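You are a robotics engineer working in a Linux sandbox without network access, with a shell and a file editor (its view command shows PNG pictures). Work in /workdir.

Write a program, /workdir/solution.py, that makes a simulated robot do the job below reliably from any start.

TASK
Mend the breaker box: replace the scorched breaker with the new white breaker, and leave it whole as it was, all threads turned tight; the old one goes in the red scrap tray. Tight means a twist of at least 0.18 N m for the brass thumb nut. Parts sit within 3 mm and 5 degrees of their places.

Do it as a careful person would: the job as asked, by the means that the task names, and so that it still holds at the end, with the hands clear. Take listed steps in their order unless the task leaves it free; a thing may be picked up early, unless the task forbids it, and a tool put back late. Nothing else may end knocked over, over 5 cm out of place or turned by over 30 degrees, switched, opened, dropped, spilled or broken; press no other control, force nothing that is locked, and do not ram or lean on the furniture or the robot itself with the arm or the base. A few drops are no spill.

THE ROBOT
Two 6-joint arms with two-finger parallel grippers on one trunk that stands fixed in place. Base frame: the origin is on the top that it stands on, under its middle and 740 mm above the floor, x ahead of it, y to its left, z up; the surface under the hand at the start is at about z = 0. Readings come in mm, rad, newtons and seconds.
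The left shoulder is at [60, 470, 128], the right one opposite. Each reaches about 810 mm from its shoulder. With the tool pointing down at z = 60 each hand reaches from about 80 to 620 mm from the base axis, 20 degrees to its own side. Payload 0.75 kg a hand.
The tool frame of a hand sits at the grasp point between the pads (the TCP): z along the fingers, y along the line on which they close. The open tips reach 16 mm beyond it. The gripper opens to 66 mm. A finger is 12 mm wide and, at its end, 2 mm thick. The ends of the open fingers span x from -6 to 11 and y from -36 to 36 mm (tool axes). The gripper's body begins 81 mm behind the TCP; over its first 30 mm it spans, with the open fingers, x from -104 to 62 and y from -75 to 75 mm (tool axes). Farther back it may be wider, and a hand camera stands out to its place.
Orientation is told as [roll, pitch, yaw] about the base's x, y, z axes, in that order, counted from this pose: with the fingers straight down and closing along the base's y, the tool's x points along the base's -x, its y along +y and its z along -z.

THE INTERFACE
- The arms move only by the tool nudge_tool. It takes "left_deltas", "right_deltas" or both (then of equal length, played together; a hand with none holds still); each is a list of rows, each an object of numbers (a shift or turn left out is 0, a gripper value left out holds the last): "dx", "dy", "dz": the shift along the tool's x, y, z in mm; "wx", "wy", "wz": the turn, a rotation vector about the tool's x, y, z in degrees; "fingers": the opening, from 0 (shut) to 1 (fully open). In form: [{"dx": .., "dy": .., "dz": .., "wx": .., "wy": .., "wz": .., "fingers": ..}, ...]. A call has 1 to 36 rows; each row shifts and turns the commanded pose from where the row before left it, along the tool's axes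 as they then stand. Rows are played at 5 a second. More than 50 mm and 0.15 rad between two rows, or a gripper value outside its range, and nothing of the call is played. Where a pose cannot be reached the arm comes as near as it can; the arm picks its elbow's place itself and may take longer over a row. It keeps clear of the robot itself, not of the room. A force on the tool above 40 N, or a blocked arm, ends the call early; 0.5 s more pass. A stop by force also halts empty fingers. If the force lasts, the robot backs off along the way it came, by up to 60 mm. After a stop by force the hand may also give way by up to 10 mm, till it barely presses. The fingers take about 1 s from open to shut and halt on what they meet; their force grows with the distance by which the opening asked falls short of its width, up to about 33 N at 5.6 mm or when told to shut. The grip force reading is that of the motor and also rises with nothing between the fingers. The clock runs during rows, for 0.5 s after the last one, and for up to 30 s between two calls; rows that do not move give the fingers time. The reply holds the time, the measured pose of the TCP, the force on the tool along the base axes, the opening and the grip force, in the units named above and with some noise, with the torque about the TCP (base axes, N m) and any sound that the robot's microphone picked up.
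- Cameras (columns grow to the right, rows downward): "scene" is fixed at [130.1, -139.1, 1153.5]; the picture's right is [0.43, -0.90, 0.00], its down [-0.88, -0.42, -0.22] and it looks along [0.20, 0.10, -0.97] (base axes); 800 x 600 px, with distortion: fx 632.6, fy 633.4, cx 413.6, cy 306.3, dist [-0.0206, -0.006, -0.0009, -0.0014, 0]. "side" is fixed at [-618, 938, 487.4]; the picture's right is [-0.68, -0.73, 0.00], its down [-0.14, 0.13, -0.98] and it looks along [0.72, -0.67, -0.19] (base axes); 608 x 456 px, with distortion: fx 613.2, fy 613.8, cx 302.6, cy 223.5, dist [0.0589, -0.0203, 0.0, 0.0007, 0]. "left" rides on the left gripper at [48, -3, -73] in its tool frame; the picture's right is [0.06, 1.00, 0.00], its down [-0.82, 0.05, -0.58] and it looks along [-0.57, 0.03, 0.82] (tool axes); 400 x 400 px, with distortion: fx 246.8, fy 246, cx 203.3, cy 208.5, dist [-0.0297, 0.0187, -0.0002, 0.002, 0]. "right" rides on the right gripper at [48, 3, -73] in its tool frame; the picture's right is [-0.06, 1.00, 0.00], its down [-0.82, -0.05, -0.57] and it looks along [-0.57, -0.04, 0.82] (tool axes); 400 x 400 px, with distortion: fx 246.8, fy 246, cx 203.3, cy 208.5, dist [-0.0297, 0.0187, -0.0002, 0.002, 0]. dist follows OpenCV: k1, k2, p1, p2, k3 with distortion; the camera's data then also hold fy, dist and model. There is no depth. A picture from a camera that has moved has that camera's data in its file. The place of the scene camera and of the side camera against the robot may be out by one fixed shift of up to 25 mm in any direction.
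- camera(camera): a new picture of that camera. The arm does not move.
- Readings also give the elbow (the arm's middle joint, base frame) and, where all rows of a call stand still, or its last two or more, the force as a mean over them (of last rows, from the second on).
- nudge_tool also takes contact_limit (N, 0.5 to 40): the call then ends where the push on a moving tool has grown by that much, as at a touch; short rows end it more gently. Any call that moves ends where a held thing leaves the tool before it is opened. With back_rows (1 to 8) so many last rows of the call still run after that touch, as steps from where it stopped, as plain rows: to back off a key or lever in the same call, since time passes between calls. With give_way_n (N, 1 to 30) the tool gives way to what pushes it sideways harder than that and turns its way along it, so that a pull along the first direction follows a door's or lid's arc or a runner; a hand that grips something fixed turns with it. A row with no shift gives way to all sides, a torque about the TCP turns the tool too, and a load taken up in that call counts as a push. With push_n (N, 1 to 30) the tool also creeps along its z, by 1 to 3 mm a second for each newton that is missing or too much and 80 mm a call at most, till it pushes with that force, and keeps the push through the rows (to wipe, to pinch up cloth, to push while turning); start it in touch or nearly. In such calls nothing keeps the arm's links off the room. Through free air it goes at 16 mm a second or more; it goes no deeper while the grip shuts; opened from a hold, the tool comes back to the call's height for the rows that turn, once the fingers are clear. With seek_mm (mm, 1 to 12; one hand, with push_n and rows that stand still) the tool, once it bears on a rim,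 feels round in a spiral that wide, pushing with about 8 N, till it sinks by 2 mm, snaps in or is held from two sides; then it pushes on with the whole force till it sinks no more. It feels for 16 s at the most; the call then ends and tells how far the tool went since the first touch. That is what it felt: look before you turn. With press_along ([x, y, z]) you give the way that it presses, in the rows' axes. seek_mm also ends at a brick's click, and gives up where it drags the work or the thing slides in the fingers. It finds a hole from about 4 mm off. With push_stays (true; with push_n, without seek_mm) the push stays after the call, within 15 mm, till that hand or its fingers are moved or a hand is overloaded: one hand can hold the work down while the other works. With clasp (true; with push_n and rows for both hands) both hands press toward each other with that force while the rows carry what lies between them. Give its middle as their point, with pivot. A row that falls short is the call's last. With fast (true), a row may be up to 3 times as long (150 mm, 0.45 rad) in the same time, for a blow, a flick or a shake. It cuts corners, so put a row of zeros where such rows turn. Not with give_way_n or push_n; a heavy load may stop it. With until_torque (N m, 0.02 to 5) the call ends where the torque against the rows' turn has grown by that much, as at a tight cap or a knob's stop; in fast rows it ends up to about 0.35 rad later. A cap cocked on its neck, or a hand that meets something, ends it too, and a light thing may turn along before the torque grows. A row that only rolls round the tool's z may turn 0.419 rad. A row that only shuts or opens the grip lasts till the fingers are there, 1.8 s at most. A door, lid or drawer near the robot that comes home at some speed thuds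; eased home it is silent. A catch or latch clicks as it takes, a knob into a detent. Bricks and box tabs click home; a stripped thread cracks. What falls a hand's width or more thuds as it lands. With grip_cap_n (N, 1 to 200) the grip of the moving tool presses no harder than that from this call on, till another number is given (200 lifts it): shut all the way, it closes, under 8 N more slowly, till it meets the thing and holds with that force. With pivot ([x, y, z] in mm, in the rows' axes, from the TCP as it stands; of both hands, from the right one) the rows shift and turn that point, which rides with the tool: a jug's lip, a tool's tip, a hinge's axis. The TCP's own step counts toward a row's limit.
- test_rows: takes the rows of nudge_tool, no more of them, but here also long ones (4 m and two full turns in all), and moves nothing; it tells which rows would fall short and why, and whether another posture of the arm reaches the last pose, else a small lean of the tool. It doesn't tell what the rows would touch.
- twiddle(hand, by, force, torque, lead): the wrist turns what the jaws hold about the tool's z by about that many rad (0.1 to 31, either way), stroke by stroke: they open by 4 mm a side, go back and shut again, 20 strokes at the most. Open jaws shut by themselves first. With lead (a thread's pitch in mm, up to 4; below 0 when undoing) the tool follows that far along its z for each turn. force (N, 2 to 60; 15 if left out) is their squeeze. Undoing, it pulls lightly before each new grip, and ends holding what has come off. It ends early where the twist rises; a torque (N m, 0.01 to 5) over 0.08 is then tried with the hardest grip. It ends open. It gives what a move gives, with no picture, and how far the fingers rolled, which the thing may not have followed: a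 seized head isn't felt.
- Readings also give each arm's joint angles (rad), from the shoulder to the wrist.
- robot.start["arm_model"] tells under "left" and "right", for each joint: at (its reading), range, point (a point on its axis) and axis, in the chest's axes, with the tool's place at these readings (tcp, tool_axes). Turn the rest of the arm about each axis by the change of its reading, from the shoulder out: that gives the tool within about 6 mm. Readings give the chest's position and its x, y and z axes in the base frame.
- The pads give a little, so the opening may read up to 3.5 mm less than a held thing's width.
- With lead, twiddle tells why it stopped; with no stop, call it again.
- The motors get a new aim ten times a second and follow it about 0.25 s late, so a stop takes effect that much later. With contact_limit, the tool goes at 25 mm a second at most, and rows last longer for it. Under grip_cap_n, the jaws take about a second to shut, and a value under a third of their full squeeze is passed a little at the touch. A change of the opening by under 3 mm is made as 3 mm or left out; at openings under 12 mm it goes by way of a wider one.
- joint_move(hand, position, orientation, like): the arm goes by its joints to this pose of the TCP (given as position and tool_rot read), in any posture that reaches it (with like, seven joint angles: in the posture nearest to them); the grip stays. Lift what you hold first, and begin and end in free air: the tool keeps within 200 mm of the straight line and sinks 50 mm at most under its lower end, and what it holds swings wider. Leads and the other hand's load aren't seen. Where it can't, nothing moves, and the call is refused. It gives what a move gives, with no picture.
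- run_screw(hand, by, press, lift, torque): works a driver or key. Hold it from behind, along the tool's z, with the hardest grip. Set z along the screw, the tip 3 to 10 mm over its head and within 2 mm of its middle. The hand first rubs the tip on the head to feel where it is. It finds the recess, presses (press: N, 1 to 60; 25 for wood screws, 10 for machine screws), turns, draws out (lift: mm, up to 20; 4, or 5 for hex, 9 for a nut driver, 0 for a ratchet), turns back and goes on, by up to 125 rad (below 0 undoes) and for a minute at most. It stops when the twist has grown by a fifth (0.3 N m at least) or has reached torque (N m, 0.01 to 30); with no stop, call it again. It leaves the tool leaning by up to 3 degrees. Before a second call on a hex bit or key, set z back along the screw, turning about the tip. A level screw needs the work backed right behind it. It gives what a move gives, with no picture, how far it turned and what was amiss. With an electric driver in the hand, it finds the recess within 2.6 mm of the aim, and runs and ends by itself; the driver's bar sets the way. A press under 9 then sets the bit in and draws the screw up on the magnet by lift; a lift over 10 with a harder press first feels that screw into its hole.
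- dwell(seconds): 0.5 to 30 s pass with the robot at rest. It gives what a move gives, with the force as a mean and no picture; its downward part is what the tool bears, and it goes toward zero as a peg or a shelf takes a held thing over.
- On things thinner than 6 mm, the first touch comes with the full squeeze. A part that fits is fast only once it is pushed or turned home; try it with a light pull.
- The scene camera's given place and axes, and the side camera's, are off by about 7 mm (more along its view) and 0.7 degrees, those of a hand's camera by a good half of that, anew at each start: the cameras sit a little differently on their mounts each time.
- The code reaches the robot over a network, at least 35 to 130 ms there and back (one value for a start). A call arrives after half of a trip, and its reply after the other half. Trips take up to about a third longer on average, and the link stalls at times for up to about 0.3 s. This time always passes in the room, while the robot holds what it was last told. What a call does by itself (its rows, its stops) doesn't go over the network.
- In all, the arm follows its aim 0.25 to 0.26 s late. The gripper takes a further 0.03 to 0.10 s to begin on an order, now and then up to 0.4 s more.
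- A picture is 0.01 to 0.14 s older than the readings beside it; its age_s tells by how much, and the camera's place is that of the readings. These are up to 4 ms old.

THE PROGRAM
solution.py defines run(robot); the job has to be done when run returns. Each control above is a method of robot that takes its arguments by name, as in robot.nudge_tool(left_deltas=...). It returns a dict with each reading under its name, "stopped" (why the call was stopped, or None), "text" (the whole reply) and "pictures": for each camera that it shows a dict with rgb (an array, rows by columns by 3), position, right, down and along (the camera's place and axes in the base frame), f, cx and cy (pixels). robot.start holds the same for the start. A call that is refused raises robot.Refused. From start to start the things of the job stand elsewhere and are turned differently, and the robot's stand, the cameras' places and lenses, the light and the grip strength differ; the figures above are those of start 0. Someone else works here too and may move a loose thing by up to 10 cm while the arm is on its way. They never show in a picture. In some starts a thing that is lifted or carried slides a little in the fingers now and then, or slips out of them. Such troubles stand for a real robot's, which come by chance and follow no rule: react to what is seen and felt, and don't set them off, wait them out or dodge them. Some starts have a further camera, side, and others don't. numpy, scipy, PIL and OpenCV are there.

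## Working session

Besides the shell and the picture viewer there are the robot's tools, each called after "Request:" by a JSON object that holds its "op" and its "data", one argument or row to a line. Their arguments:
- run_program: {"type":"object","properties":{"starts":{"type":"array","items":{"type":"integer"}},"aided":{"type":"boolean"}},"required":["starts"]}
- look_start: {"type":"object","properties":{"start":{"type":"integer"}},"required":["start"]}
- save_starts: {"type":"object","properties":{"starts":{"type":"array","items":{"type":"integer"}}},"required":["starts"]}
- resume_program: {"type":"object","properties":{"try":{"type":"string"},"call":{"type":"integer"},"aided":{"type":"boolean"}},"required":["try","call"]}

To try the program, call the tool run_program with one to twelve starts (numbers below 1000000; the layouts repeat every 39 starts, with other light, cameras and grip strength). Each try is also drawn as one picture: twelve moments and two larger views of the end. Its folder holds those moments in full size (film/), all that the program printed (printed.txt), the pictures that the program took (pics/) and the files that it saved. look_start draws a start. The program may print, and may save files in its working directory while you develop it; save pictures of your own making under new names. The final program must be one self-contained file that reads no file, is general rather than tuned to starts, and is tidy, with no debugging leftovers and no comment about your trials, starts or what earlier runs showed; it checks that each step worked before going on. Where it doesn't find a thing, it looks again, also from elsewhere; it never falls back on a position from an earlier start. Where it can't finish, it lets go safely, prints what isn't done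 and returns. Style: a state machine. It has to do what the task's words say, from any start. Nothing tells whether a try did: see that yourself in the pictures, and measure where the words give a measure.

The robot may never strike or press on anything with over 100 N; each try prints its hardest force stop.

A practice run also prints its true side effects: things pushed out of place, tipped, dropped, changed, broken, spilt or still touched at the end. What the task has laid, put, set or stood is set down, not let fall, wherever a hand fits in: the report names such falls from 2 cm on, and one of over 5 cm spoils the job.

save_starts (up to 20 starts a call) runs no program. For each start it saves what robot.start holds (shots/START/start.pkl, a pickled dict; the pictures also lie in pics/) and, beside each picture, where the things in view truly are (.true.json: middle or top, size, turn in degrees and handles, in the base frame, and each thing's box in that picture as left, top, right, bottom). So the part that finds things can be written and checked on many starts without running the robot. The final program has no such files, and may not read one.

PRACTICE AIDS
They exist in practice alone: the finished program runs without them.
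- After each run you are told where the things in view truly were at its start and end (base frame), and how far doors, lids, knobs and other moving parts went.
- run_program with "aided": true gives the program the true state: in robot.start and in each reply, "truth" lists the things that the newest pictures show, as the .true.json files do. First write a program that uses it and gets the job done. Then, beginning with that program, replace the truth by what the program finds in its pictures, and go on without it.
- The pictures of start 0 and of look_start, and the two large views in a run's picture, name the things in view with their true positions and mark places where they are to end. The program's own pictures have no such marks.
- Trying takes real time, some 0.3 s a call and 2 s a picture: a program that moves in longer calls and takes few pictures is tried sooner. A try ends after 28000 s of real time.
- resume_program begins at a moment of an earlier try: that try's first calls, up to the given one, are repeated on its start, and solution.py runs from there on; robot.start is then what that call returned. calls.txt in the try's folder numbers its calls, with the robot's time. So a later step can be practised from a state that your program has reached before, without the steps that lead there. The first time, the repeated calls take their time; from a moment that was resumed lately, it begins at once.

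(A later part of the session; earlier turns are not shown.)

```bash
cd /workdir; cat dev/parts.py
```

```text
# --------------------------------------------------------------------------
# The things, in mm.  Box frame: origin on the table under the middle of the
# case, x toward the busbar, y along the row of breakers.
# --------------------------------------------------------------------------
GREY, WHITE, CREAM, SLATE = (195, 195, 195), (215, 215, 215), (215, 210, 175), (130, 130, 135)
RED, GREEN, BLUE, BLACK = (200, 55, 55), (55, 125, 60), (45, 80, 160), (50, 50, 50)
BROWN, WOOD, REDWOOD, BEAM = (95, 70, 45), (95, 55, 30), (135, 75, 50), (205, 170, 120)
BRASS, BORE, STEEL, ORANGE, SCRAP_RED = (190, 143, 50), (85, 65, 25), (165, 165, 165), (190, 90, 34), (150, 47, 42)
BOARD_TOP, BOARD_FRONT, TRAY_FLOOR = 12.0, -125.0, 4.0
THREAD_LENGTH = 6.0                                    # of a nut, at 1 mm a turn
PADS, TIPS = np.array([[3, 0, 10.5], [3.5, 0, 16]])    # the middle of the pads and of the fingertips in the tool frame


def breaker(body, mark):
    blocks = [(-40, 40, -17.5, 17.5, 0, 43.8, body), (-22.3, 22.3, -17.5, 17.5, 43.8, 66.2, body),
              (-11.8, -4.1, -15, 15, 66.2, 72.6, mark)]
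    stripe = [] if mark == BLACK else [(16.1, 19.9, -16.2, 16.2, 66.2, 66.3, mark)]
    holes_and_screws = [(x, y, 2.6, 43.8, 43.9, paint) for x, paint in ((31.2, BLACK), (-31.2, WHITE)) for y in (-9, 9)]
    return Solid(blocks + stripe, holes_and_screws)


COVER = Solid([(-72, -24, -102, 102, 27, 30, GREY), (24, 72, -102, 102, 27, 30, GREY),
               (-24, 24, 55.5, 102, 27, 30, GREY), (-24, 24, -102, -55.5, 27, 30, GREY),
               (-72, -70.5, -102, 102, 0, 27, GREY), (70.5, 72, -102, 102, 0, 27, GREY),
               (-70.5, 70.5, 100.5, 102, 0, 27, GREY), (-70.5, 70.5, -102, -100.5, 0, 27, GREY),
               (24.4, 50.4, -59.2, 59.2, 30, 45.2, GREY), (-54.3, -45.4, -24.2, 24.2, 30, 48, GREY)])
NUT = Solid(drums=[(0, 0, 12.5, 6, 16, BRASS), (0, 0, 6, 0, 6, BRASS), (0, 0, 2.9, -0.05, 16.05, BORE)])
BUSBAR = Solid([(-5.8, 6.8, -53, 53, 7.9, 12.9, ORANGE), (-1, 6.2, -19.7, 19.7, 12.9, 27.3, ORANGE)],
               [(0, y, 1.2, 0, 7.9, ORANGE) for y in (-45, -27, -9, 9, 27, 45)],
               sharp=lambda x, y, z: z > 8 or abs(x) > 2 or abs(y) > 50, creases=False)
CASE = Solid([(61.5, 69.8, -99.7, 99.7, 12, 41.6, REDWOOD), (-69.8, -61.5, -99.7, 99.7, 12, 41.6, REDWOOD),
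              (-61.5, 61.5, 91.2, 99.7, 12, 41.6, REDWOOD), (-61.5, 61.5, -99.7, -91.2, 12, 41.6, REDWOOD),
              (-61.5, 61.5, -91.2, 91.2, 12, 19, WOOD),
              (-61, 61, 71.1, 91, 19, 68.6, BEAM), (-61, 61, -91, -71.1, 19, 68.6, BEAM)],
             [(0, y, 2.1, 68.6, 90, STEEL) for y in (-81, 81)])
TRAY = Solid([(-60, 60, -60, 60, 0, TRAY_FLOOR, SCRAP_RED)]
             + [(x, x + 2, -60, 60, 0, 33, SCRAP_RED) for x in (-60, 58)]
             + [(-60, 60, y, y + 2, 0, 33, SCRAP_RED) for y in (-60, 58)]
             + [(x, x + 5, -65, 65, 33, 34.5, SCRAP_RED) for x in (-65, 60)]
             + [(-65, 65, y, y + 5, 33, 34.5, SCRAP_RED) for y in (-65, 60)],
             sharp=lambda x, y, z: z > 34 and max(abs(x), abs(y)) > 64 and min(abs(x), abs(y)) < 52)
BOARD = Solid([(BOARD_FRONT, 205, -400, 400, 0, BOARD_TOP, TEAL)])
CLEATS = Solid([(-81, 81, -26, 26, 12, 22, BEAM), (-26, 26, -111, 111, 12, 22, BEAM)])
BEYOND_BOARD = Solid([(192 + 30 * k, 420, -600, 600, 0, 38 + 42 * k, BLACK) for k in range(5)]
                     + [(-125, 420, 408, 600, 0, 90, BLACK)])
STRANGER = Solid(drums=[(0, 0, 30, 0, 60, BLACK)])
ROBOT_FEET = Solid(drums=[(0, 0, 52, 0, 60, BLACK), (0, 0, 30, 0, 900, BLACK)]
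                   + [(20, y, 110, 0, 200, BLACK) for y in (-470, 470)])

Grip = collections.namedtuple("Grip", "pose width lean fitting")     # pose: the tool's, in the frame of the part


def grips_at(point, yaws, width, most_lean, fitting=True):
    """Ways to take a part with the pads at a point; the fitting ones serve to put it into the box."""
    leans = np.arange(-most_lean, most_lean + 1, 4)
    return [Grip(hand_pose(*point, yaw) @ turned(y=lean) @ pose(-PADS), width, lean, fitting and abs(lean) <= 12)
            for yaw in yaws for lean in leans]


class Thing:
    """Something to be found.  Its lyings are the ways it can rest, the proper one first."""

    def __init__(self, name, solid, colours, lyings=((0, 0),), period=360):
        self.name, self.solid, self.colours, self.period = name, solid, colours, period
        self.is_nut = solid is NUT
        self.corners = np.vstack(solid.hulls)
        low, high = self.corners.min(0), self.corners.max(0)
        self.middle, self.size = (low + high) / 2, high - low
        self.shell = lattice(*(np.linspace(a, b, int((b - a) / 9) + 2) for a, b in zip(low, high)))
        self.lyings = [self.rested(turned(*each)) for each in lyings]
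        self.place = None                              # its pose while it lies about
        self.seat = None                               # its pose in the box frame while it is in the box
        self.last_seen = None                          # its pose when it was lost
        self.done = False

    @property
    def lost(self):
        return self.place is None and self.seat is None

    def lose(self, T):
        self.last_seen, self.place, self.seat, self.done = T, None, None, False

    def rested(self, T):
        """T, shifted to rest on the origin."""
        return pose(-np.r_[apply(T, self.middle)[:2], apply(T, self.corners)[:, 2].min()]) @ T


class Part(Thing):
    """A part of the box.

    home: its place in the box frame; yaw, lean: those of the hand which takes it from there; entry: the height over
    its home at which it meets the other parts; parking: where it had best wait; catch: if it snaps in, the point on its
    top at which to press it.
    """

    def __init__(self, name, solid, colours, lyings, grips, home, yaw, entry, parking, lean=0, catch=None):
        super().__init__(name, solid, colours, lyings)
        self.grips, self.yaw, self.lean = grips, yaw, lean
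        self.entry, self.parking, self.catch = entry, np.r_[parking, 0], catch
        self.margins = (10, 20, 32) if self.is_nut else (10,)     # of bare ground round its parking place
        self.home = self.seat = pose(home)
        self.astray = False                            # it has toppled, or it lies in the way
        self.loosened = False
        self.misses = 0                                # tries at putting it in since it was taken up

    @property
    def height(self):
        """How far over its home it sits."""
        return self.seat[2, 3] - self.home[2, 3]

    def seat_at(self, T):
        """How it sits if it is seen at this pose in the box frame; None if that is not at its home."""
        off = inv(self.home) @ T
        yaw, height = 0.0 if self.is_nut else yaw_of(off), off[2, 3]
        most_turn, most_height = (10, 11) if self.is_nut else (5, 3)
        if math.hypot(*off[:2, 3]) > 2.5 or max(tilt_of(off), abs(yaw)) > most_turn or abs(height) > most_height:
            return None
        return self.home @ flat(*off[:3, 3], yaw) if self.solid is COVER else raised(self.home, height)

    def alike(self, T):
        """The poses that look the same as T; of a round part, the first has its x level."""
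        level = math.degrees(math.atan2(-T[2, 0], T[2, 1]))
        return [T @ turned(z=level + spin) for spin in range(0, 360, 30)] if self.is_nut else [T]

    def best_lying(self, grasp, most_lean=52):
        """The most upright way in which a hand that holds the part so can set it down."""
        held = [hand_pose(0, 0, 0, 0) @ turned(y=lean) @ grasp for lean in range(-most_lean, most_lean + 1, 2)]
        for lying in self.lyings:
            up = lying[2, :3]
            ups = [unit(T[2, :3] * (1, 1, 0)) if self.is_nut and abs(up[2]) < 0.5 else up for T in held]
            misses = [np.cross(T[:3, :3] @ each, (0, 0, 1)) if T[2, :3] @ each > 0.97 else None for T, each in zip(held, ups)]
            for size, index in sorted((np.linalg.norm(miss), k) for k, miss in enumerate(misses) if miss is not None):
                T = self.rested(pose(axes=turn(misses[index] * min(1, 0.07 / (size + 1e-9)))) @ held[index])
                if apply(T @ inv(grasp), HAND_BODY)[:, 2].min() > 0:
                    return T
        return self.rested(held[len(held) // 2])


def make_nut(side, sign):
    grips = grips_at((0, 0, 10), (-90 * sign,), 24.5, 12)
    grips += [grip for z in (7.5, 11.5) for grip in grips_at((0, 0, z), (-90 * sign,), 24.5, 180, False)]
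    return Part(side + " thumb nut", NUT, (BRASS, WHITE), ((0, 0), (0, 44), (0, 90), (0, 180)), grips,
                home=(0, 81 * sign, 73), yaw=-90 * sign, entry=17, parking=(0, 150 * sign))


def make_breaker(name, body, mark, y=0):
    grips = grips_at((0, 0, 54.5), (90, -90), 44.5, 60)
    grips += [grip for x in (-22, 22) for grip in grips_at((x, 0, 25), (0, 180), 35.0, 180, False)]
    return Part(name, breaker(body, mark), (body,), ((0, 0), (90, 0), (-90, 0), (0, 90), (0, -90)), grips,
                home=(0, y, 20), yaw=90, entry=72.6, parking=(0, -200), catch=(8, 0, 66.2))


def make_cover():
    return Part("cover", COVER, (GREY,), ((0, 0),), grips_at((-49.85, 0, 40), (90, -90), 9.0, 12),
                home=(0, 0, 43), yaw=90, entry=23, parking=(-213, -145))


def make_busbar():
    grips = grips_at((3, 0, 23), (0,), 39.0, 64) + grips_at((3, 0, 23), (180,), 39.0, 64, False)
    return Part("busbar", BUSBAR, (ORANGE,), ((0, 0), (0, 90), (0, -110)), grips,
                home=(31.2, 0, 56), yaw=0, entry=8, parking=(BOARD_FRONT, 40), lean=-4, catch=(2.6, 0, 27.3))


class Relief:
    """The heights of things over the table, spread sideways by a margin."""
    CELL, CORNER, SHAPE = 2.0, np.array([-200.0, -720.0]), (480, 720)

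    def __init__(self, placed, margin=0.0):
        self.heights = np.zeros(self.SHAPE, np.float32)
        for hull in sorted(Group(placed).hulls, key=lambda hull: hull[:, 2].max()):
            cv2.fillConvexPoly(self.heights, cv2.convexHull(self.cells(hull)[:, ::-1].copy()), float(hull[:, 2].max()))
        width = 2 * round(margin / self.CELL) + 1
        self.heights = cv2.dilate(self.heights, cv2.getStructuringElement(cv2.MORPH_ELLIPSE, (width, width)))

    def cells(self, points):
        return np.round((points[:, :2] - self.CORNER) / self.CELL).astype(np.int32)

    def at(self, points):
        return self.heights[tuple(np.clip(self.cells(points), 0, np.subtract(self.SHAPE, 1)).T)]

    def is_level(self, points, margin):
        """Whether the ground under these points and round them is bare and of one height."""
        heights = self.at((points[:, None] + lattice(*[(-margin, 0, margin)] * 2, (0,))).reshape(-1, 3))
        return heights.min() == heights.max() <= BOARD_TOP

    def room(self, points):
        """How far these points could go down."""
        return (points[:, 2] - self.at(points)).min()


class Bench:
    """What is known of the things on the table."""
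    LYING_DOUBT = spread((10, 10, 4), (5, 5, 8))

    def __init__(self):
        self.nuts = [make_nut("left", 1), make_nut("right", -1)]
        self.cover, self.busbar = make_cover(), make_busbar()
        self.old, self.new = make_breaker("scorched breaker", BROWN, BLACK), make_breaker("new breaker", WHITE, BLUE)
        self.neighbours = [make_breaker("main switch", SLATE, RED, 36), make_breaker("lighting breaker", CREAM, GREEN, -36)]
        self.parts = [*self.nuts, self.cover, self.busbar, self.old, self.new, *self.neighbours]
        self.new.seat = None
        for part in self.neighbours:
            part.done = True
        self.tray = Thing("scrap tray", TRAY, (SCRAP_RED,), period=90)
        self.case = Thing("breaker box", self.assembly(), (GREY,))
        self.case.lyings = [raised(pose(), -BOARD_TOP)]
        self.strangers = []                            # (solid, pose) of unknown things that were felt in the way

    @property
    def box(self):
        return self.case.place

    def pose_of(self, thing):
        return thing.place if thing.seat is None else self.box @ thing.seat

    def due(self):
        """The part that the job asks for next, or None."""
        if self.old.seat is not None:
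            return next(part for part in self.parts if part.seat is not None)
        order = (self.old, *self.neighbours, self.new, self.busbar, self.cover, *self.nuts[::-1])
        return next((part for part in order if not part.done), None)

    def open_catches(self):
        """How many catches are yet to be shut, once the scorched breaker is out."""
        return sum(not part.done for part in (self.busbar, self.new, *self.neighbours))

    def note(self, thing, T):
        """Take down where a thing is: at its home, in the tray, or lying about."""
        if thing is self.tray:
            thing.place = flat(*T[:2, 3], Relief([(BOARD, self.box)]).at(T[None, :3, 3])[0], yaw_of(T))
        else:
            thing.seat = thing.seat_at(inv(self.box) @ T)
            thing.place, thing.done = (T, False) if thing.seat is None else (None, thing.done)
            resting = apply(T, thing.corners)[:, 2].min()
            thing.astray = thing.seat is None and (tilt_of(T) > 25 or resting > BOARD_TOP + 14)
        if self.old.place is not None and self.tray.place is not None:
            inside = apply(inv(self.tray.place) @ self.old.place, self.old.corners)
            self.old.done = np.abs(inside[:, :2]).max() < 66 and inside[:, 2].min() < TRAY_FLOOR + 10
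            self.old.astray &= not self.old.done

    def assembly(self, without=None):
        return Group([(CASE, pose())] + [(p.solid, p.seat) for p in self.parts if p.seat is not None and p is not without])

    def loose(self, without=None):
        return [(t.solid, t.place) for t in (self.tray, *self.parts) if t.place is not None and t is not without]

    def scene(self, without=None):
        """All that is known to be in sight, as (solid, pose)."""
        if self.box is None:
            return [(BOARD, pose((320, 0, 0)))]
        return [(BOARD, self.box), (self.assembly(without), self.box)] + self.loose(without)

    def relief(self, margin=0.0, without=None):
        fixed = [] if self.box is None else [(CLEATS, self.box), (BEYOND_BOARD, self.box), (ROBOT_FEET, pose())]
        return Relief(self.scene(without) + fixed + self.strangers, margin)

    def free_spots(self, wish):
        """Points on the table or the board, each with turns to try, the nearest to a wish first."""
        points = lattice(range(60, 501, 10), range(-400, 401, 10), (0,))
        points[:, 2] = self.relief().at(points)
        points, turns = points[points[:, 2] <= BOARD_TOP], np.arange(-180, 180, 30)
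        cost = np.linalg.norm(points - wish, axis=1)[:, None] + np.abs(turns)
        return ((points[k // len(turns)], turns[k % len(turns)]) for k in cost.argsort(None))

    def patches(self, view, thing, others):
        """Pixels at which a patch of the thing's colour and size shows that is no known thing, the likeliest first."""
        known, found = Group(others), []
        level = BOARD_TOP + thing.size[2] / 2
        scale = view.focal[0] / (view.eye[2] - level) * 0.85
        blur = max(1.5, 0.22 * thing.size.max() * scale)
        for rank, colour in enumerate(thing.colours):
            alike = [hull for hull, paint in zip(known.hulls, known.colours) if tinted(chroma(paint), colour, 0.05)]
            mask = view.shows(colour) & (view.free > 0) & ~view.shadow(alike, 2 + round(3 * scale))
            mask = cv2.morphologyEx(mask.astype(np.float32), cv2.MORPH_OPEN, np.ones((2 + round(2 * scale),) * 2))
            density = cv2.GaussianBlur(mask, (0, 0), blur) - 0.7 * cv2.GaussianBlur(mask, (0, 0), 2.5 * blur)
            peaks = (density == cv2.dilate(density, np.ones((int(2 * blur) + 3,) * 2))) & (density > 0.04)
            for row, column in np.argwhere(peaks):
                ray = view.rays((column, row))[0]
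                x, y, _ = view.eye + ray * (level - view.eye[2]) / min(ray[2], -1e-3)
                if 30 < x < 535 and abs(y) < 500 and math.hypot(x, y) > 80:
                    found.append((rank - density[row, column], (column, row)))
        return [pixel for _, pixel in sorted(found)]

    @staticmethod
    def support(view, pixel, height, relief):
        """The point that bears a thing whose middle, so high above it, is seen at this pixel."""
        ray = view.rays(pixel)[0]
        points = view.eye + ray * ((np.arange(100, -1, -1.0) + height - view.eye[2]) / ray[2])[:, None] - (0, 0, height)
        return points[np.argmax(points[:, 2] <= relief.at(points) + 0.01)]

    def detect_fallen(self, view, thing, others, relief):
        """The best fit of a part that has sunk straight down from where it was lost, onto what is below."""
        last, middle = thing.last_seen, apply(thing.last_seen, thing.middle)
        guesses = [swung(last, middle, np.radians(each)) for each in lattice(*[range(-30, 31, 15)] * 2, (-12, 0, 12))]
        guesses = [raised(T, -relief.room(apply(T, thing.solid.points))) for T in guesses]
        pivot = pose(apply(guesses[len(guesses) // 2], thing.middle))
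        return align(view, thing.solid, guesses, self.LYING_DOUBT, 30, others, pivot, slack=8, keep=4)

    def detect(self, view, thing):
        """The best fit of a thing anywhere in a view, lying in any of its ways."""
        others, relief = self.scene(thing), self.relief(without=thing)
        best, reach = Fit(None, 0.0, 0), 10 + 0.42 * thing.size.max()
        if thing in self.parts and thing.last_seen is not None:
            home = self.box @ thing.home
            at_home = track(view, thing.solid, home, spread((1, 1, 4), 1.5), 4, others, drops=(0, -6))
            if at_home.share > 0.65 and at_home.count > 40 and apart(home, thing.last_seen)[0] < 150:
                return at_home
            best = self.detect_fallen(view, thing, others, relief)
        for pixel in self.patches(view, thing, others)[:3]:
            if merit(best) > 0.6:
                break
            for lying in thing.lyings:
                point = self.support(view, pixel, apply(lying, thing.middle)[2], relief)
                round_one = thing.is_nut and abs(lying[2, 2]) > 0.9
                guesses = [flat(*point, yaw) @ lying for yaw in range(0, 1 if round_one else thing.period, 12)]
                found = align(view, thing.solid, guesses, self.LYING_DOUBT, reach, others, flat(*point), slack=6, keep=3)
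                best = max(best, found, key=merit)
        return best
```

```bash
cd /workdir; sed -n 1,340p dev/job.py
```

```text
# --------------------------------------------------------------------------
# The job.
# --------------------------------------------------------------------------
FULL_GRIP = 200.0
NUT_OPENING = 34.0
STROKE = 324.0                                         # degrees that the wrist turns a nut at a time
SEATED, TIGHT = 0.17, 0.33                             # N m at the wrist, its friction included
HAND_DOUBT = spread(3, 1.5)
SLIDE_DOUBT = spread((0.05, 0.05, 3), 0.05)             # of a load, about the pads
GRASP_DOUBT = spread((0.5, 0.3, 3), (1, 0.7, 0.5))
KNOCKED_DOUBT = spread((0.5, 0.3, 3), (1, 4, 0.5))
LEANING_DOUBT = spread((1, 0.3, 3), (0.5, 8, 0.5))
BUSBAR_LEANS = (-14, 14, -28, 28)
STUCK = 11.5                                           # N at the hand; this much begins to lift the whole box
STUD_TIPS = 18.0                                       # a cover that sticks higher stands on the studs
EDGE_GAP = 12.0                                        # the busbar is set on its pins and slid to lean on the board
MOST_MISSES, MOST_TROUBLES, MOST_STEPS = 4, 24, 400


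class Job:
    """The state machine.  Each state is a method that does one step, checks it and returns the next state."""

    def __init__(self, robot):
        self.robot, self.bench = robot, Bench()
        self.hands = {side: Hand(robot, side) for side in ("left", "right")}
        self.hand, self.part = self.hands["right"], None       # the hand at work, and what it works on
        self.prepared = False
        self.scene_fix = pose()                                # corrects the given place of the scene camera
        self.false_pops = 0                                    # those heard with no part loose, less those not heard
        self.box_missed = 0                                    # close looks in a row that did not show the box
        self.steps, self.troubles = 0, 0

    @property
    def slack_catches(self):
        """How many more catches were heard to open than should be open."""
        return sum(hand.pops - hand.snaps for hand in self.hands.values()) - self.false_pops - self.bench.open_catches()

    def step(self, state):
        self.steps += 1
        try:
            return self.give_up() if self.steps == MOST_STEPS else state()
        except (Trouble, self.robot.Refused) as trouble:
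            print("Trouble: %s." % trouble)
            self.troubles += 1
            if state == self.give_up or self.steps >= MOST_STEPS:
                return self.report
            return self.recover if self.troubles < MOST_TROUBLES else self.give_up

    # ---- states ----

    def choose(self):
        bench, hand = self.bench, self.hand
        if not self.prepared:
            return self.prepare
        if bench.box is None:
            return self.find_box
        if self.box_missed > 1:
            return self.check_box
        if hand.load is not None:
            self.part = hand.load
            if self.part is bench.old and not bench.tray.lost:
                return self.scrap
            tries = MOST_MISSES if abs(math.degrees(hand.slip()[4])) < 10 else 1
            fits = hand.grip.fitting and hand is self.own_hand(self.part) and self.part.misses < tries
            return self.insert if fits and self.part is bench.due() is not bench.old else self.park
        self.part = next((thing for thing in (*bench.parts, bench.tray) if thing.lost), None)
        if self.part is not None:
            return self.search
        self.part = next((part for part in bench.parts if part.astray), None)
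        if self.part is not None:
            return self.take
        if self.slack_catches > 0 and bench.old.done:
            return self.fasten
        self.part = bench.due()
        if self.part is None:
            return self.finish
        if self.part.is_nut and self.part.seat is not None:
            if bench.old.seat is None:
                return self.screw_down
            if not self.part.loosened:
                return self.unscrew
        return self.take

    def prepare(self):
        """Learn where each camera sits on its hand."""
        for hand in self.hands.values():
            self.use(hand)
            side = np.sign(hand.arm.shoulder[1])
            for x, y, z in ((310, 440, 290), (330, 250, 220), (180, 220, 220)):
                hand.travel(hand_pose(x, side * y, z, 0))
                if hand.find_camera():
                    break
            else:
                raise Trouble("the %s camera does not show its fingers" % hand.side)
        self.prepared = True
        return self.choose

    def find_box(self):
        """The hand's camera tells where the box is, the scene camera how it is turned."""
        bench, overview = self.bench, self.overview()
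        seen = self.find(bench.case)
        rough = flat(*seen[:2, 3], 0, yaw_of(seen))
        guesses = [rough @ turned(z=yaw) for yaw in (-6, -3, 0, 3, 6)]
        above = align(overview, bench.case.solid, guesses, spread((25, 25, 15), (0.7, 0.7, 4)), 60, [(BOARD, rough)])
        level = flat(0, 0, 0, yaw_of(above.pose if merit(above) > 0.45 else rough))
        tcp = self.hand.pose[:3, 3]
        middle = tcp + apply(level, seen[:3, :3].T @ (seen[:3, 3] - tcp))
        bench.case.place = pose((*middle[:2], 0)) @ level
        self.hand.correct(bench.box @ inv(seen) @ self.hand.pose)
        if merit(above) > 0.45:
            self.scene_fix = bench.box @ inv(above.pose)
        return self.choose

    def check_box(self):
        """The hand's camera has lost the box: see from above whether it has been moved."""
        bench, overview = self.bench, self.overview()
        guesses = [bench.box @ turned(z=yaw) for yaw in range(-30, 31, 5)]
        found = align(overview, bench.assembly(), guesses, spread((25, 25, 1), (0.3, 0.3, 4)), 120, [(BOARD, bench.box)])
        if merit(found) > 0.45 and max(apart(found.pose, bench.box)) > 5:
            bench.case.place = flat(*found.pose[:2, 3], 0, yaw_of(found.pose))
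        self.hand.correct(self.hand.reading)
        self.box_missed = 0
        return self.choose

    def search(self):
        self.bench.note(self.part, self.find(self.part))
        return self.choose

    def unscrew(self):
        nut = self.part
        self.go_to_nut(nut)
        for _ in range(max(1, math.ceil((THREAD_LENGTH + 0.25 - nut.height) * 360 / STROKE))):
            self.stroke(nut, -STROKE, FULL_GRIP if nut.height < 0.8 else 22)
        self.leave_nut(nut)
        if nut.height < THREAD_LENGTH - 1.2:
            raise Trouble("the %s has not come up" % nut.name)
        nut.loosened = True
        return self.choose

    def take(self):
        bench, part = self.bench, self.part
        hand, grip, opening = self.plan_grip(part)
        planned = bench.pose_of(part)
        self.use(hand)
        hand.travel(backed(planned @ grip.pose, 60))
        hand.open(opening)
        for distance, height in ((60, 12), (26, 4), (0, 1.5)):
            goal = hand.reach(backed(bench.pose_of(part) @ grip.pose, distance))[0]
            hand.move(goal, step=6 + distance / 3)
            view = self.look(wide=distance == 60)
            if part.seat is None:
                self.spot(part, view, needed=distance > 0)
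                if max(apart(planned, part.place)) > 20:
                    hand.move(backed(hand.pose, 60 - distance))
                    return self.choose
            if distance < 60:
                hand.settle(hand.reach(backed(bench.pose_of(part) @ grip.pose, distance))[0], 0.8, height)
        hand.grip, hand.grasp = grip, inv(hand.pose) @ bench.pose_of(part)
        hand.share, hand.jolted, hand.knocked = 0.0, True, False
        hand.shut(FULL_GRIP)
        if not hand.holds():
            raise Trouble("the grip on the %s is not right" % part.name)
        return self.lift

    def lift(self):
        hand, part = self.hand, self.part
        start, seat, place = hand.pose, part.seat, part.place
        hand.load, part.seat, part.place, part.astray, part.misses = part, None, None, False, 0
        if not self.pull(20):
            hand.load, part.seat, part.place, part.loosened = None, seat, place, False
            raise Trouble("the %s does not come up" % part.name)
        if seat is not None:
            hand.move(raised(start, max(part.entry + 10, 40) - (seat[2, 3] - part.home[2, 3])), step=8)
        self.look()
        return self.choose

    def park(self):
        bench, hand, part = self.bench, self.hand, self.part
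        spot = self.plan_spot(part)
        hand.travel(spot @ inv(hand.grasp))
        self.look(wide=True)
        try:
            hand.move(hand.reach(raised(spot, 24) @ inv(hand.grasp))[0], step=10, contact_limit=20)
        except Trouble:
            if hand.holds():
                bench.strangers.append((STRANGER, pose(spot[:3, 3])))
            raise
        self.look()
        self.touch_down(spot)
        if part is bench.busbar and tilt_of(spot) < 25:
            hand.push(2, bench.box[:3, 0])
        self.let_go(part)
        self.confirm(part)
        return self.choose

    def scrap(self):
        bench, hand, part = self.bench, self.hand, self.part
        hand.travel(self.plan_spot(part) @ inv(hand.grasp) @ pose((35, 0, 0)))
        self.spot(bench.tray, self.look(wide=True))
        bench.note(bench.tray, bench.tray.place)
        spot = self.plan_spot(part)
        hand.move(hand.reach(raised(spot, 45) @ inv(hand.grasp))[0], step=15)
        self.look()
        self.touch_down(spot)
        self.let_go(part)
        self.check_tray()
        return self.choose

    def insert(self):
        hand, part = self.hand, self.part
        part.misses += 1
        self.false_pops += min(self.slack_catches, 0)
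        hand.travel(self.over_home(part.entry + 18))
        self.look(wide=True)
        hand.move(self.over_home(part.entry + 20), step=10)
        for height, across in ((18, 1.2), (10, 0.8), (5, 0.5), (5, 0.5)):
            self.look(needed=True)
            hand.settle(self.over_home(part.entry + height), across, 2.0, across, hand.grasp[:3, 3])
        if self.sink():
            return self.press_home
        if part is not self.bench.cover or self.load_height() < STUD_TIPS:
            hand.push(6, seek_mm=2)
            if self.sink():
                return self.press_home
        hand.move(raised(hand.pose, part.entry + 12 - self.load_height()), step=6, free=False)
        raise Trouble("the %s does not go into its place" % part.name)

    def press_home(self):
        bench, hand, part = self.bench, self.hand, self.part
        caught = part.catch is not None and self.press(-1)
        if part.catch is None:
            hand.push(2 if part.is_nut else 4, rows=12)
        if not caught and not part.is_nut:
            self.look()
            if self.load_height() > (6 if part.catch is None else 2.5):
                raise Trouble("the %s does not go home" % part.name)
        self.let_go(part)
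        if part.is_nut:
            part.place, part.seat = None, raised(part.home, THREAD_LENGTH)
            return self.choose
        hand.move(hand.reach(backed(hand.pose, 25), hand.angles)[0], step=10)
        hand.open(FULL_OPENING)
        if part.catch is None:
            self.confirm(part)
        else:
            part.place, part.seat = None, part.home
            self.measure(part)
        if part.seat is None or part.height > (1.0 if part.catch is None else 2.5):
            raise Trouble("the %s is not home" % part.name)
        part.seat, part.done = raised(part.seat, -part.height), True
        return self.choose

    def fasten(self):
        """A catch has opened that should be shut: see that the breakers are in line, and press each part that has one."""
        bench, covered = self.bench, self.bench.cover.seat is not None
        for part in (*bench.neighbours, bench.new, bench.busbar):
            if not part.done or covered and part is bench.busbar:
                continue
            self.use(self.own_hand(part))
            hand, goal = self.hand, bench.pose_of(part) @ hand_pose(*part.catch, 90) @ pose(-TIPS)
            hand.travel(backed(goal, 50))
            hand.open(FULL_OPENING)
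            view = self.look(wide=True, needed=True)
            if not covered and part is not bench.busbar:
                part.place, part.seat = bench.pose_of(part), None
                self.spot(part, view)
                bench.note(part, part.place)
                if part.seat is None:
                    return self.choose
            hand.open(0)
            hand.move(backed(goal, 12), step=8)
            self.look()
            hand.settle(backed(goal, 8), 1.0, 2.5, 1.5, TIPS)
            hand.push(2, rows=10)
            self.press(self.slack_catches - 1)
            hand.move(backed(goal, 30), step=6)
            part.seat = part.home
            if self.slack_catches <= 0:
                return self.choose
        self.false_pops += self.slack_catches
        return self.choose

    def screw_down(self):
        """Whole strokes while the nut is well above the cover, then steps that feel for it."""
        nut = self.part
        self.go_to_nut(nut)
        reckoned = nut.height
        for _ in range(12):
            if nut.height > (2.1 if reckoned > 2.1 else 3.2):
                self.stroke(nut, STROKE, 22)
                reckoned -= STROKE / 360
            else:
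                self.grip_nut(nut, -STROKE / 2, 22)
                if self.turn_until(SEATED, [3, 3, 6] + [10] * 31, 1):
                    return self.tighten
            self.release_nut(nut)
        raise Trouble("the %s does not go down" % nut.name)

    def tighten(self):
        hand, nut = self.hand, self.part
        self.release_nut(nut)
        self.grip_nut(nut, -20, FULL_GRIP, pose((-2.5, 0, 2)))
        tight = self.turn_until(TIGHT, [3] * 15, 2)
        hand.call(hand.relax_rows())
        self.leave_nut(nut)
        if not tight or nut.height > 1.5:
            raise Trouble("the %s is not tight" % nut.name)
        nut.done = True
        return self.choose

    def recover(self):
        """Let go of what is fast, note what was lost, and draw back."""
        hand = self.hand
        hand.call(hand.relax_rows() + [STILL] * 3)
        hand.jolted = hand.knocked = True
        if hand.load is not None and not hand.holds():
            hand.load.lose(hand.pose @ hand.grasp)
            hand.load = None
        if hand.load is None:
            hand.open(hand.width + 10)
        if hand.pose[2, 3] < CRUISE + 20:
            way_out = backed(hand.pose, 30) if hand.load is None else raised(hand.pose, 30)
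            hand.move(hand.reach(way_out, hand.angles)[0], step=6, free=False)
        return self.choose

    def give_up(self):
        """Set down what is held, at a parking place or else right below, and draw back."""
        hand = self.hand
        if hand.load is not None and hand.holds():
            self.part = hand.load
            try:
                self.park()
            except Trouble:
                for _ in range(3 * (hand.load is not None)):
                    hand.push(3, rows=30)
        hand.open(hand.width + 10)
        self.rest()
        return self.report

    def finish(self):
```

```bash
cd /workdir; sed -n 341,680p dev/job.py
```

```text
        """See that the scorched breaker still lies in the tray, and clear the hands."""
        self.check_tray()
        self.rest()
        return self.report if self.bench.old.done else self.choose

    def report(self):
        left = [part.name for part in self.bench.parts if not part.done]
        print("Not done: the %s." % ", the ".join(left) if left else "The breaker box is mended.")
        return None

    # ---- looking ----

    def look(self, wide=False, needed=False):
        """A picture from the hand at work.  It corrects the lie of the load and, if it shows the box, the hand's pose."""
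        bench, hand = self.bench, self.hand
        view = hand.look()
        if hand.load is not None:
            if not hand.holds():
                raise Trouble("the %s has slipped out" % hand.load.name)
            self.follow_load(view)
        if bench.box is not None:
            others = [(BOARD, bench.box), *bench.loose(), *hand.carried]
            found = track(view, bench.assembly(), bench.box, spread(10, 4) if wide else HAND_DOUBT, 45 if wide else 12,
                          others, hand.pose, [(0, 0, yaw) for yaw in (-4, 0, 4)], enough=0.66)
            if found.share > 0.5 and found.count > (60 if needed else 140):
                hand.correct(bench.box @ inv(found.pose) @ hand.pose)
                view.camera, self.box_missed = hand.pose @ hand.mount, 0
            elif needed:
                self.box_missed += 1
                raise Trouble("the box is not seen clearly")
        return view

    def follow_load(self, view):
        """Correct how the load lies in the hand.  It may slide down at any time, but it takes a jolt to turn it."""
        hand, part, others = self.hand, self.hand.load, self.bench.scene()
        pads, drops, least = hand.pose @ pose(PADS), (0, 5, 10, 15), 30 - 10 * part.is_nut
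        found = track(view, part.solid, hand.pose @ hand.grasp, SLIDE_DOUBT, 2, others, pads, drops=drops, enough=0.9 * hand.share)
        if hand.jolted or found.share < 0.9 * hand.share:
            T = hand.pose @ hand.squared_grasp()
            if part is self.bench.busbar:
                free = track_lean(view, part.solid, T, LEANING_DOUBT, 6, others, pads, BUSBAR_LEANS if hand.jolted else (), drops)
            else:
                doubt, leans = (KNOCKED_DOUBT, range(-16, 17, 8)) if hand.knocked else (GRASP_DOUBT, (0,))
                free = track(view, part.solid, T, doubt, 4, others, pads, [(0, lean, 0) for lean in leans], drops, 0.6)
            if free.count > least and free.share > found.share + (0 if hand.jolted else 0.15):
                found = free
        if found.share > 0.45 and found.count > least:
            hand.grasp, hand.share = inv(hand.pose) @ found.pose, max(found.share, hand.share)
            hand.jolted = hand.knocked = False

    def overview(self):
        """A picture from the scene camera, with the hands out of the way."""
        self.rest()
        view = View(self.robot.camera(camera="scene")["pictures"]["scene"])
        view.camera = self.scene_fix @ view.camera
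        return view

    def likely_places(self, thing):
        """Where a thing was last seen, where the scene camera shows its colour, and then all over the table."""
        bench = self.bench
        if thing.last_seen is not None:
            yield apply(thing.last_seen, thing.middle)
        view, relief = self.overview(), bench.relief(without=thing)
        for pixel in bench.patches(view, thing, bench.scene(thing))[:4]:
            yield bench.support(view, pixel, thing.size[2] / 2, relief)
        yield from lattice((200, 400), (-330, -110, 110, 330), (0,))

    def find(self, thing):
        """The pose of a thing whose place is not known."""
        for point in self.likely_places(thing):
            self.use(self.nearest_hand(point))
            for nearer in (0, 1):
                height = 125 + thing.size.max() / 2 + 30 * (1 - nearer)
                self.hand.travel(self.viewpoint(point, height, 85 if nearer and thing.is_nut else 15))
                self.hand.open(FULL_OPENING)
                found = self.bench.detect(self.look(wide=True), thing)
                if merit(found) < 0.4 + 0.07 * nearer:
                    break
                point = apply(found.pose, thing.middle)
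            else:
                return found.pose
        raise Trouble("the %s was not found" % thing.name)

    def viewpoint(self, point, height, ahead=15):
        """A pose from which the hand at work sees a point of the table, at least so far ahead of its fingers."""
        heading = math.degrees(math.atan2(*(point - self.hand.arm.shoulder)[1::-1]))
        poses = [flat(*point[:2], 0, heading + yaw) @ hand_pose(-back, 0, height, 0)
                 for back in (ahead, 85, 140) for yaw in sorted(range(-150, 151, 30), key=abs)]
        return next((T for T in poses if math.hypot(*T[:2, 3]) > 200 and self.hand.reaches(T)), poses[0])

    def spot(self, thing, view, needed=True):
        """Correct the place of a loose thing; it counts as lost if it is needed and not there."""
        others, reach = self.bench.scene(thing) + self.hand.carried, 25 if needed else 5
        if thing is self.bench.busbar:
            found = track_lean(view, thing.solid, thing.place, spread(3, (2, 8, 3)), reach, others,
                               thing.place @ pose(thing.middle), BUSBAR_LEANS if thing.last_seen is not None else ())
        else:
            tilt = 1 if thing.is_nut or thing is self.bench.tray else 4
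            found = track(view, thing.solid, thing.place, spread((6, 6, 3), (tilt, tilt, 6)), reach, others,
                          turns=[(0, 0, yaw) for yaw in (-8, 0, 8)], enough=0.7)
        if found.share > 0.45 and found.count > 22:
            thing.place = found.pose
        elif needed:
            thing.lose(thing.place)
            raise Trouble("the %s is not where it was" % thing.name)

    def confirm(self, part):
        """See that a part stays as it was left."""
        self.spot(part, self.look())
        self.bench.note(part, part.place)

    def check_tray(self):
        bench = self.bench
        self.use(self.nearest_hand(bench.tray.place[:3, 3]))
        self.hand.travel(self.viewpoint(bench.tray.place[:3, 3], 190))
        self.hand.open(FULL_OPENING)
        view, bench.old.done = self.look(wide=True), False
        for thing in (bench.tray, bench.old):
            self.spot(thing, view)
            bench.note(thing, thing.place)

    def measure(self, part):
        """Correct how high a part sits over its home."""
        bench, view = self.bench, self.look(needed=True)
        found = track(view, part.solid, bench.pose_of(part), spread((0.5, 0.5, 3), 0.3), 5, bench.scene(part), enough=0.6)
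        if found.share < 0.4:
            part.lose(bench.pose_of(part))
            raise Trouble("the %s is not in its place" % part.name)
        part.seat = raised(part.home, (inv(bench.box @ part.home) @ found.pose)[2, 3])

    # ---- planning ----

    def nearest_hand(self, point):
        return min(self.hands.values(), key=lambda hand: hand.distance(point))

    def own_hand(self, part):
        return self.nearest_hand((self.bench.box @ part.home)[:3, 3])

    def plan_grip(self, part):
        """The hand, the grip and the opening with which to take a part as it lies."""
        bench, own, options = self.bench, self.own_hand(part), []
        if part.seat is not None:
            grip = next(g for g in part.grips if g.lean == part.lean and abs(wrap(hand_yaw(g.pose) - part.yaw)) < 1)
            return own, grip, NUT_OPENING if part.is_nut else grip.width + 14
        bare, close, wide = (bench.relief(margin, part) for margin in (0, 2, 8))
        sunk = np.clip(bare.at(apply(part.place, [part.middle]))[0] - apply(part.place, part.corners)[:, 2].min(), 0, 12)
        for place, grip, hand in itertools.product(part.alike(raised(part.place, sunk)), part.grips, self.hands.values()):
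            goal = place @ grip.pose
            if hand_tilt(goal) > 50 or abs(goal[2, 1]) > 0.4:
                continue
            cost = 0.3 * hand_tilt(goal) + 40 * abs(goal[2, 1]) + 30 * (hand is not own)
            cost += abs(grip.lean) if grip.fitting else 40 + tilt_of(part.best_lying(inv(grip.pose), 46))
            cost += 0.03 * abs(wrap(hand_yaw(goal) - math.degrees(math.atan2(*(goal[:3, 3] - hand.arm.shoulder)[1::-1]))))
            for spare, relief, penalty in ((14, wide, 0), (14, close, 6), (7, close, 14)):
                points = hand_points(grip.width + spare)
                if min(relief.room(apply(backed(goal, back), points)) for back in (0, 15, 30, 45)) > 1:
                    options.append((cost + penalty, len(options), place, hand, grip, grip.width + spare))
                    break
        for _, _, place, hand, grip, opening in sorted(options):
            if hand.reaches(place @ grip.pose, most=6) and hand.reaches(backed(place @ grip.pose, 60), most=16):
                part.place = raised(place, -sunk)
                return hand, grip, opening
        part.lose(part.place)
        raise Trouble("the %s cannot be gripped as it lies" % part.name)

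    def plan_spot(self, part):
        """The pose in which to set the load down: as upright as the grip allows, and clear of other things."""
        bench, hand = self.bench, self.hand
        lying, bare = part.best_lying(hand.grasp), bench.relief()
        to_tray = part is bench.old and not bench.tray.lost
        near = bench.relief(2 if part is bench.busbar else 8)
        yaw = yaw_of(hand.pose @ hand.grasp @ inv(lying))
        if to_tray:
            turns = (yaw - yaw_of(bench.tray.place) + change for change in sorted(range(-180, 180, 30), key=abs))
            spots = (bench.tray.place @ flat(0, 0, TRAY_FLOOR, each) @ lying for each in turns)
        elif part is bench.busbar and tilt_of(lying) < 25:
            places = sorted(range(-350, 351, 10), key=lambda y: abs(y - part.parking[1]))
            spots = (bench.box @ pose((BOARD_FRONT - EDGE_GAP, y, 0)) @ turned(y=tilt) for tilt in (6, 3, 1) for y in places)
            spots = (spot for spot in spots if bare.is_level(apply(spot, part.shell - (14, 0, 0)), 10))
        else:
            spots = (flat(*point, yaw + change) @ lying for point, change in bench.free_spots(apply(bench.box, part.parking)))
            spots = (spot for spot in spots if all(bare.is_level(apply(spot, part.shell), margin) for margin in part.margins))
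        points = hand_points(hand.grip.width + 14)
        for spot in spots:
            goal = spot @ inv(hand.grasp)
            if ((to_tray or 270 < self.own_hand(part).distance(goal[:3, 3]) < 545)
                    and near.room(apply(goal, points)) > 0 and hand.reaches(goal) and hand.reaches(raised(goal, 60), 10)):
                return spot
        bench.strangers, part.misses = [], 0
        raise Trouble("there is no room for the %s" % part.name)

    # ---- handling ----

    def use(self, hand):
        if hand is not self.hand:
            self.rest()
            self.hand = hand

    def rest(self):
        goal = hand_pose(310, math.copysign(440, self.hand.arm.shoulder[1]), 290, 0)
        if apart(self.hand.pose, goal)[0] > 40:
            self.hand.travel(goal, rest=1)

    def touch_down(self, spot):
        hand = self.hand
        hand.settle(raised(spot, 20) @ inv(hand.grasp), 1.5, 3.5, 1.5, hand.grasp[:3, 3])
        hand.move(raised(spot, 8) @ inv(hand.grasp), step=4, free=False)
        for _ in range(4):
            height = hand.pose[2, 3]
            hand.push(2, rows=10)
            if hand.pose[2, 3] > height - 13:
                return
        raise Trouble("the %s does not come to rest" % hand.load.name)

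    def pull(self, height):
        """Lift the load, more briskly if a catch holds it; tells whether it came, and goes back if not."""
        hand, start = self.hand, self.hand.pose
        for step in (3,) if hand.load.catch is None else (3, 12, 24):
            hand.move(hand.reach(raised(start, height), hand.angles)[0], step=step, free=False)
            rise = hand.pose[2, 3] - start[2, 3]
            if not hand.holds() or rise > (height - 6 if -hand.force[2] > STUCK else 5):
                return True
            hand.move(start, step=3, free=False)
        hand.call(hand.relax_rows())
        return False

    def press(self, slack):
        """Push harder and harder till no more than so many catches are slack, and ease off; tells whether that came."""
        for force in (10, 16, 23, 30):
            if self.slack_catches > slack:
                self.hand.push(force)
        self.hand.push(1)
        return self.slack_catches <= slack

    def let_go(self, part):
        """Open and draw back."""
        hand = self.hand
        if not hand.holds():
            raise Trouble("the %s has slipped out" % part.name)
        part.place, part.last_seen = hand.pose @ hand.grasp, None
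        hand.call(hand.relax_rows())
        hand.open(NUT_OPENING if part.is_nut else hand.grip.width + 14)
        hand.move(hand.reach(backed(hand.pose, 30), hand.angles)[0], step=6, rest=1)

    def over_home(self, height):
        """The pose of the hand that holds its load so high over its home."""
        return raised(self.bench.box @ self.hand.load.home, height) @ inv(self.hand.grasp)

    def load_height(self):
        return (inv(self.bench.box @ self.hand.load.home) @ self.hand.pose @ self.hand.grasp)[2, 3]

    def sink(self):
        """Lower the load toward its home in short steps, keeping it in line; tells whether it got down."""
        hand, stalls, lead, looked = self.hand, 0, np.zeros(3), self.load_height()
        floor = 10 if hand.load.is_nut else 4
        while stalls < 4 and not (stalls and hand.force[2] > 8) and self.load_height() > floor + 1:
            if self.load_height() < looked - 28:
                self.look()
                looked = self.load_height()
            height = self.load_height()
            off = hand.miss(self.over_home(height), hand.grasp[:3, 3])[:3]
            lead = np.clip(0.85 * lead + 0.7 * (off - np.clip(off, -0.9, 0.9)), -4, 4)
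            hand.adjust(pose(lead) @ self.over_home(max(height - 4, floor - 1) - 2 * stalls), spread((0.5, 0.5, 1.2), 0.5),
                        hand.grasp[:3, 3], free=False)
            stalls = stalls + 1 if self.load_height() > height - 0.8 else 0
        return self.load_height() < floor + 2.5

    def over_nut(self, nut, height, yaw=None):
        """The pose of the hand on the axis of a nut; its roll stays as it is unless a yaw is given."""
        yaw = hand_yaw(inv(self.bench.box) @ self.hand.pose) if yaw is None else yaw
        return self.bench.pose_of(nut) @ hand_pose(0, 0, height, yaw)

    def go_to_nut(self, nut):
        self.use(self.own_hand(nut))
        hand = self.hand
        hand.travel(self.over_nut(nut, 80, nut.yaw), rest=1)
        hand.open(NUT_OPENING)
        self.look(wide=True, needed=True)
        hand.move(self.over_nut(nut, 46, nut.yaw), step=15)
        self.measure(nut)
        hand.settle(self.over_nut(nut, 42), 0.8, 4)
        hand.move(self.over_nut(nut, 22.5), step=5)

    def release_nut(self, nut):
        """Open, roll to where the camera faces the breakers, and measure the nut."""
        hand = self.hand
        hand.open(NUT_OPENING)
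        facing = wrap(hand.wrist + hand_yaw(inv(self.bench.box) @ hand.pose) - nut.yaw)
        hand.call(hand.roll_rows(facing - hand.wrist))
        self.measure(nut)

    def leave_nut(self, nut):
        hand = self.hand
        hand.open(NUT_OPENING)
        hand.move(backed(hand.pose, 24), step=6)
        hand.move(self.over_nut(nut, 46, nut.yaw), rest=1)
        self.measure(nut)

    def grip_nut(self, nut, wrist, force, offset=pose()):
        """Roll the open hand round the nut to an angle of the wrist, and grip."""
        hand = self.hand
        if apart(hand.pose, self.over_nut(nut, 21.5))[0] > 9:
            raise Trouble("the hand has come off the %s" % nut.name)
        hand.call([hand.fingers_row(NUT_OPENING)] + hand.roll_rows(wrist - hand.wrist))
        hand.settle(self.over_nut(nut, 21.5) @ offset, 1.0, 1.5, 1.2)
        hand.shut(force)
        if abs(hand.width - 24.5) > 3:
            raise Trouble("the grip on the %s is not right" % nut.name)

    def stroke(self, nut, degrees, force):
        """Grip a nut and turn it clockwise."""
        self.grip_nut(nut, -degrees / 2, force)
        if self.hand.call(self.hand.roll_rows(degrees)):
            raise Trouble("the %s does not turn freely" % nut.name)
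        nut.seat = raised(nut.home, np.clip(nut.height - degrees / 360, 0, THREAD_LENGTH))

    def turn_until(self, twist, steps, readings):
        """Turn the held nut by these steps, till the mean of the last readings reaches a twist; tells whether it did."""
        hand, felt = self.hand, [0.0] * readings
        for step in steps:
            hand.call(hand.roll_rows(step) + [STILL] * 2)
            felt.append(hand.twist)
            if np.mean(felt[-readings:]) > twist:
                return True
        return False


def run(robot):
    job = Job(robot)
    state = job.choose
    while state is not None:
        state = job.step(state)
```

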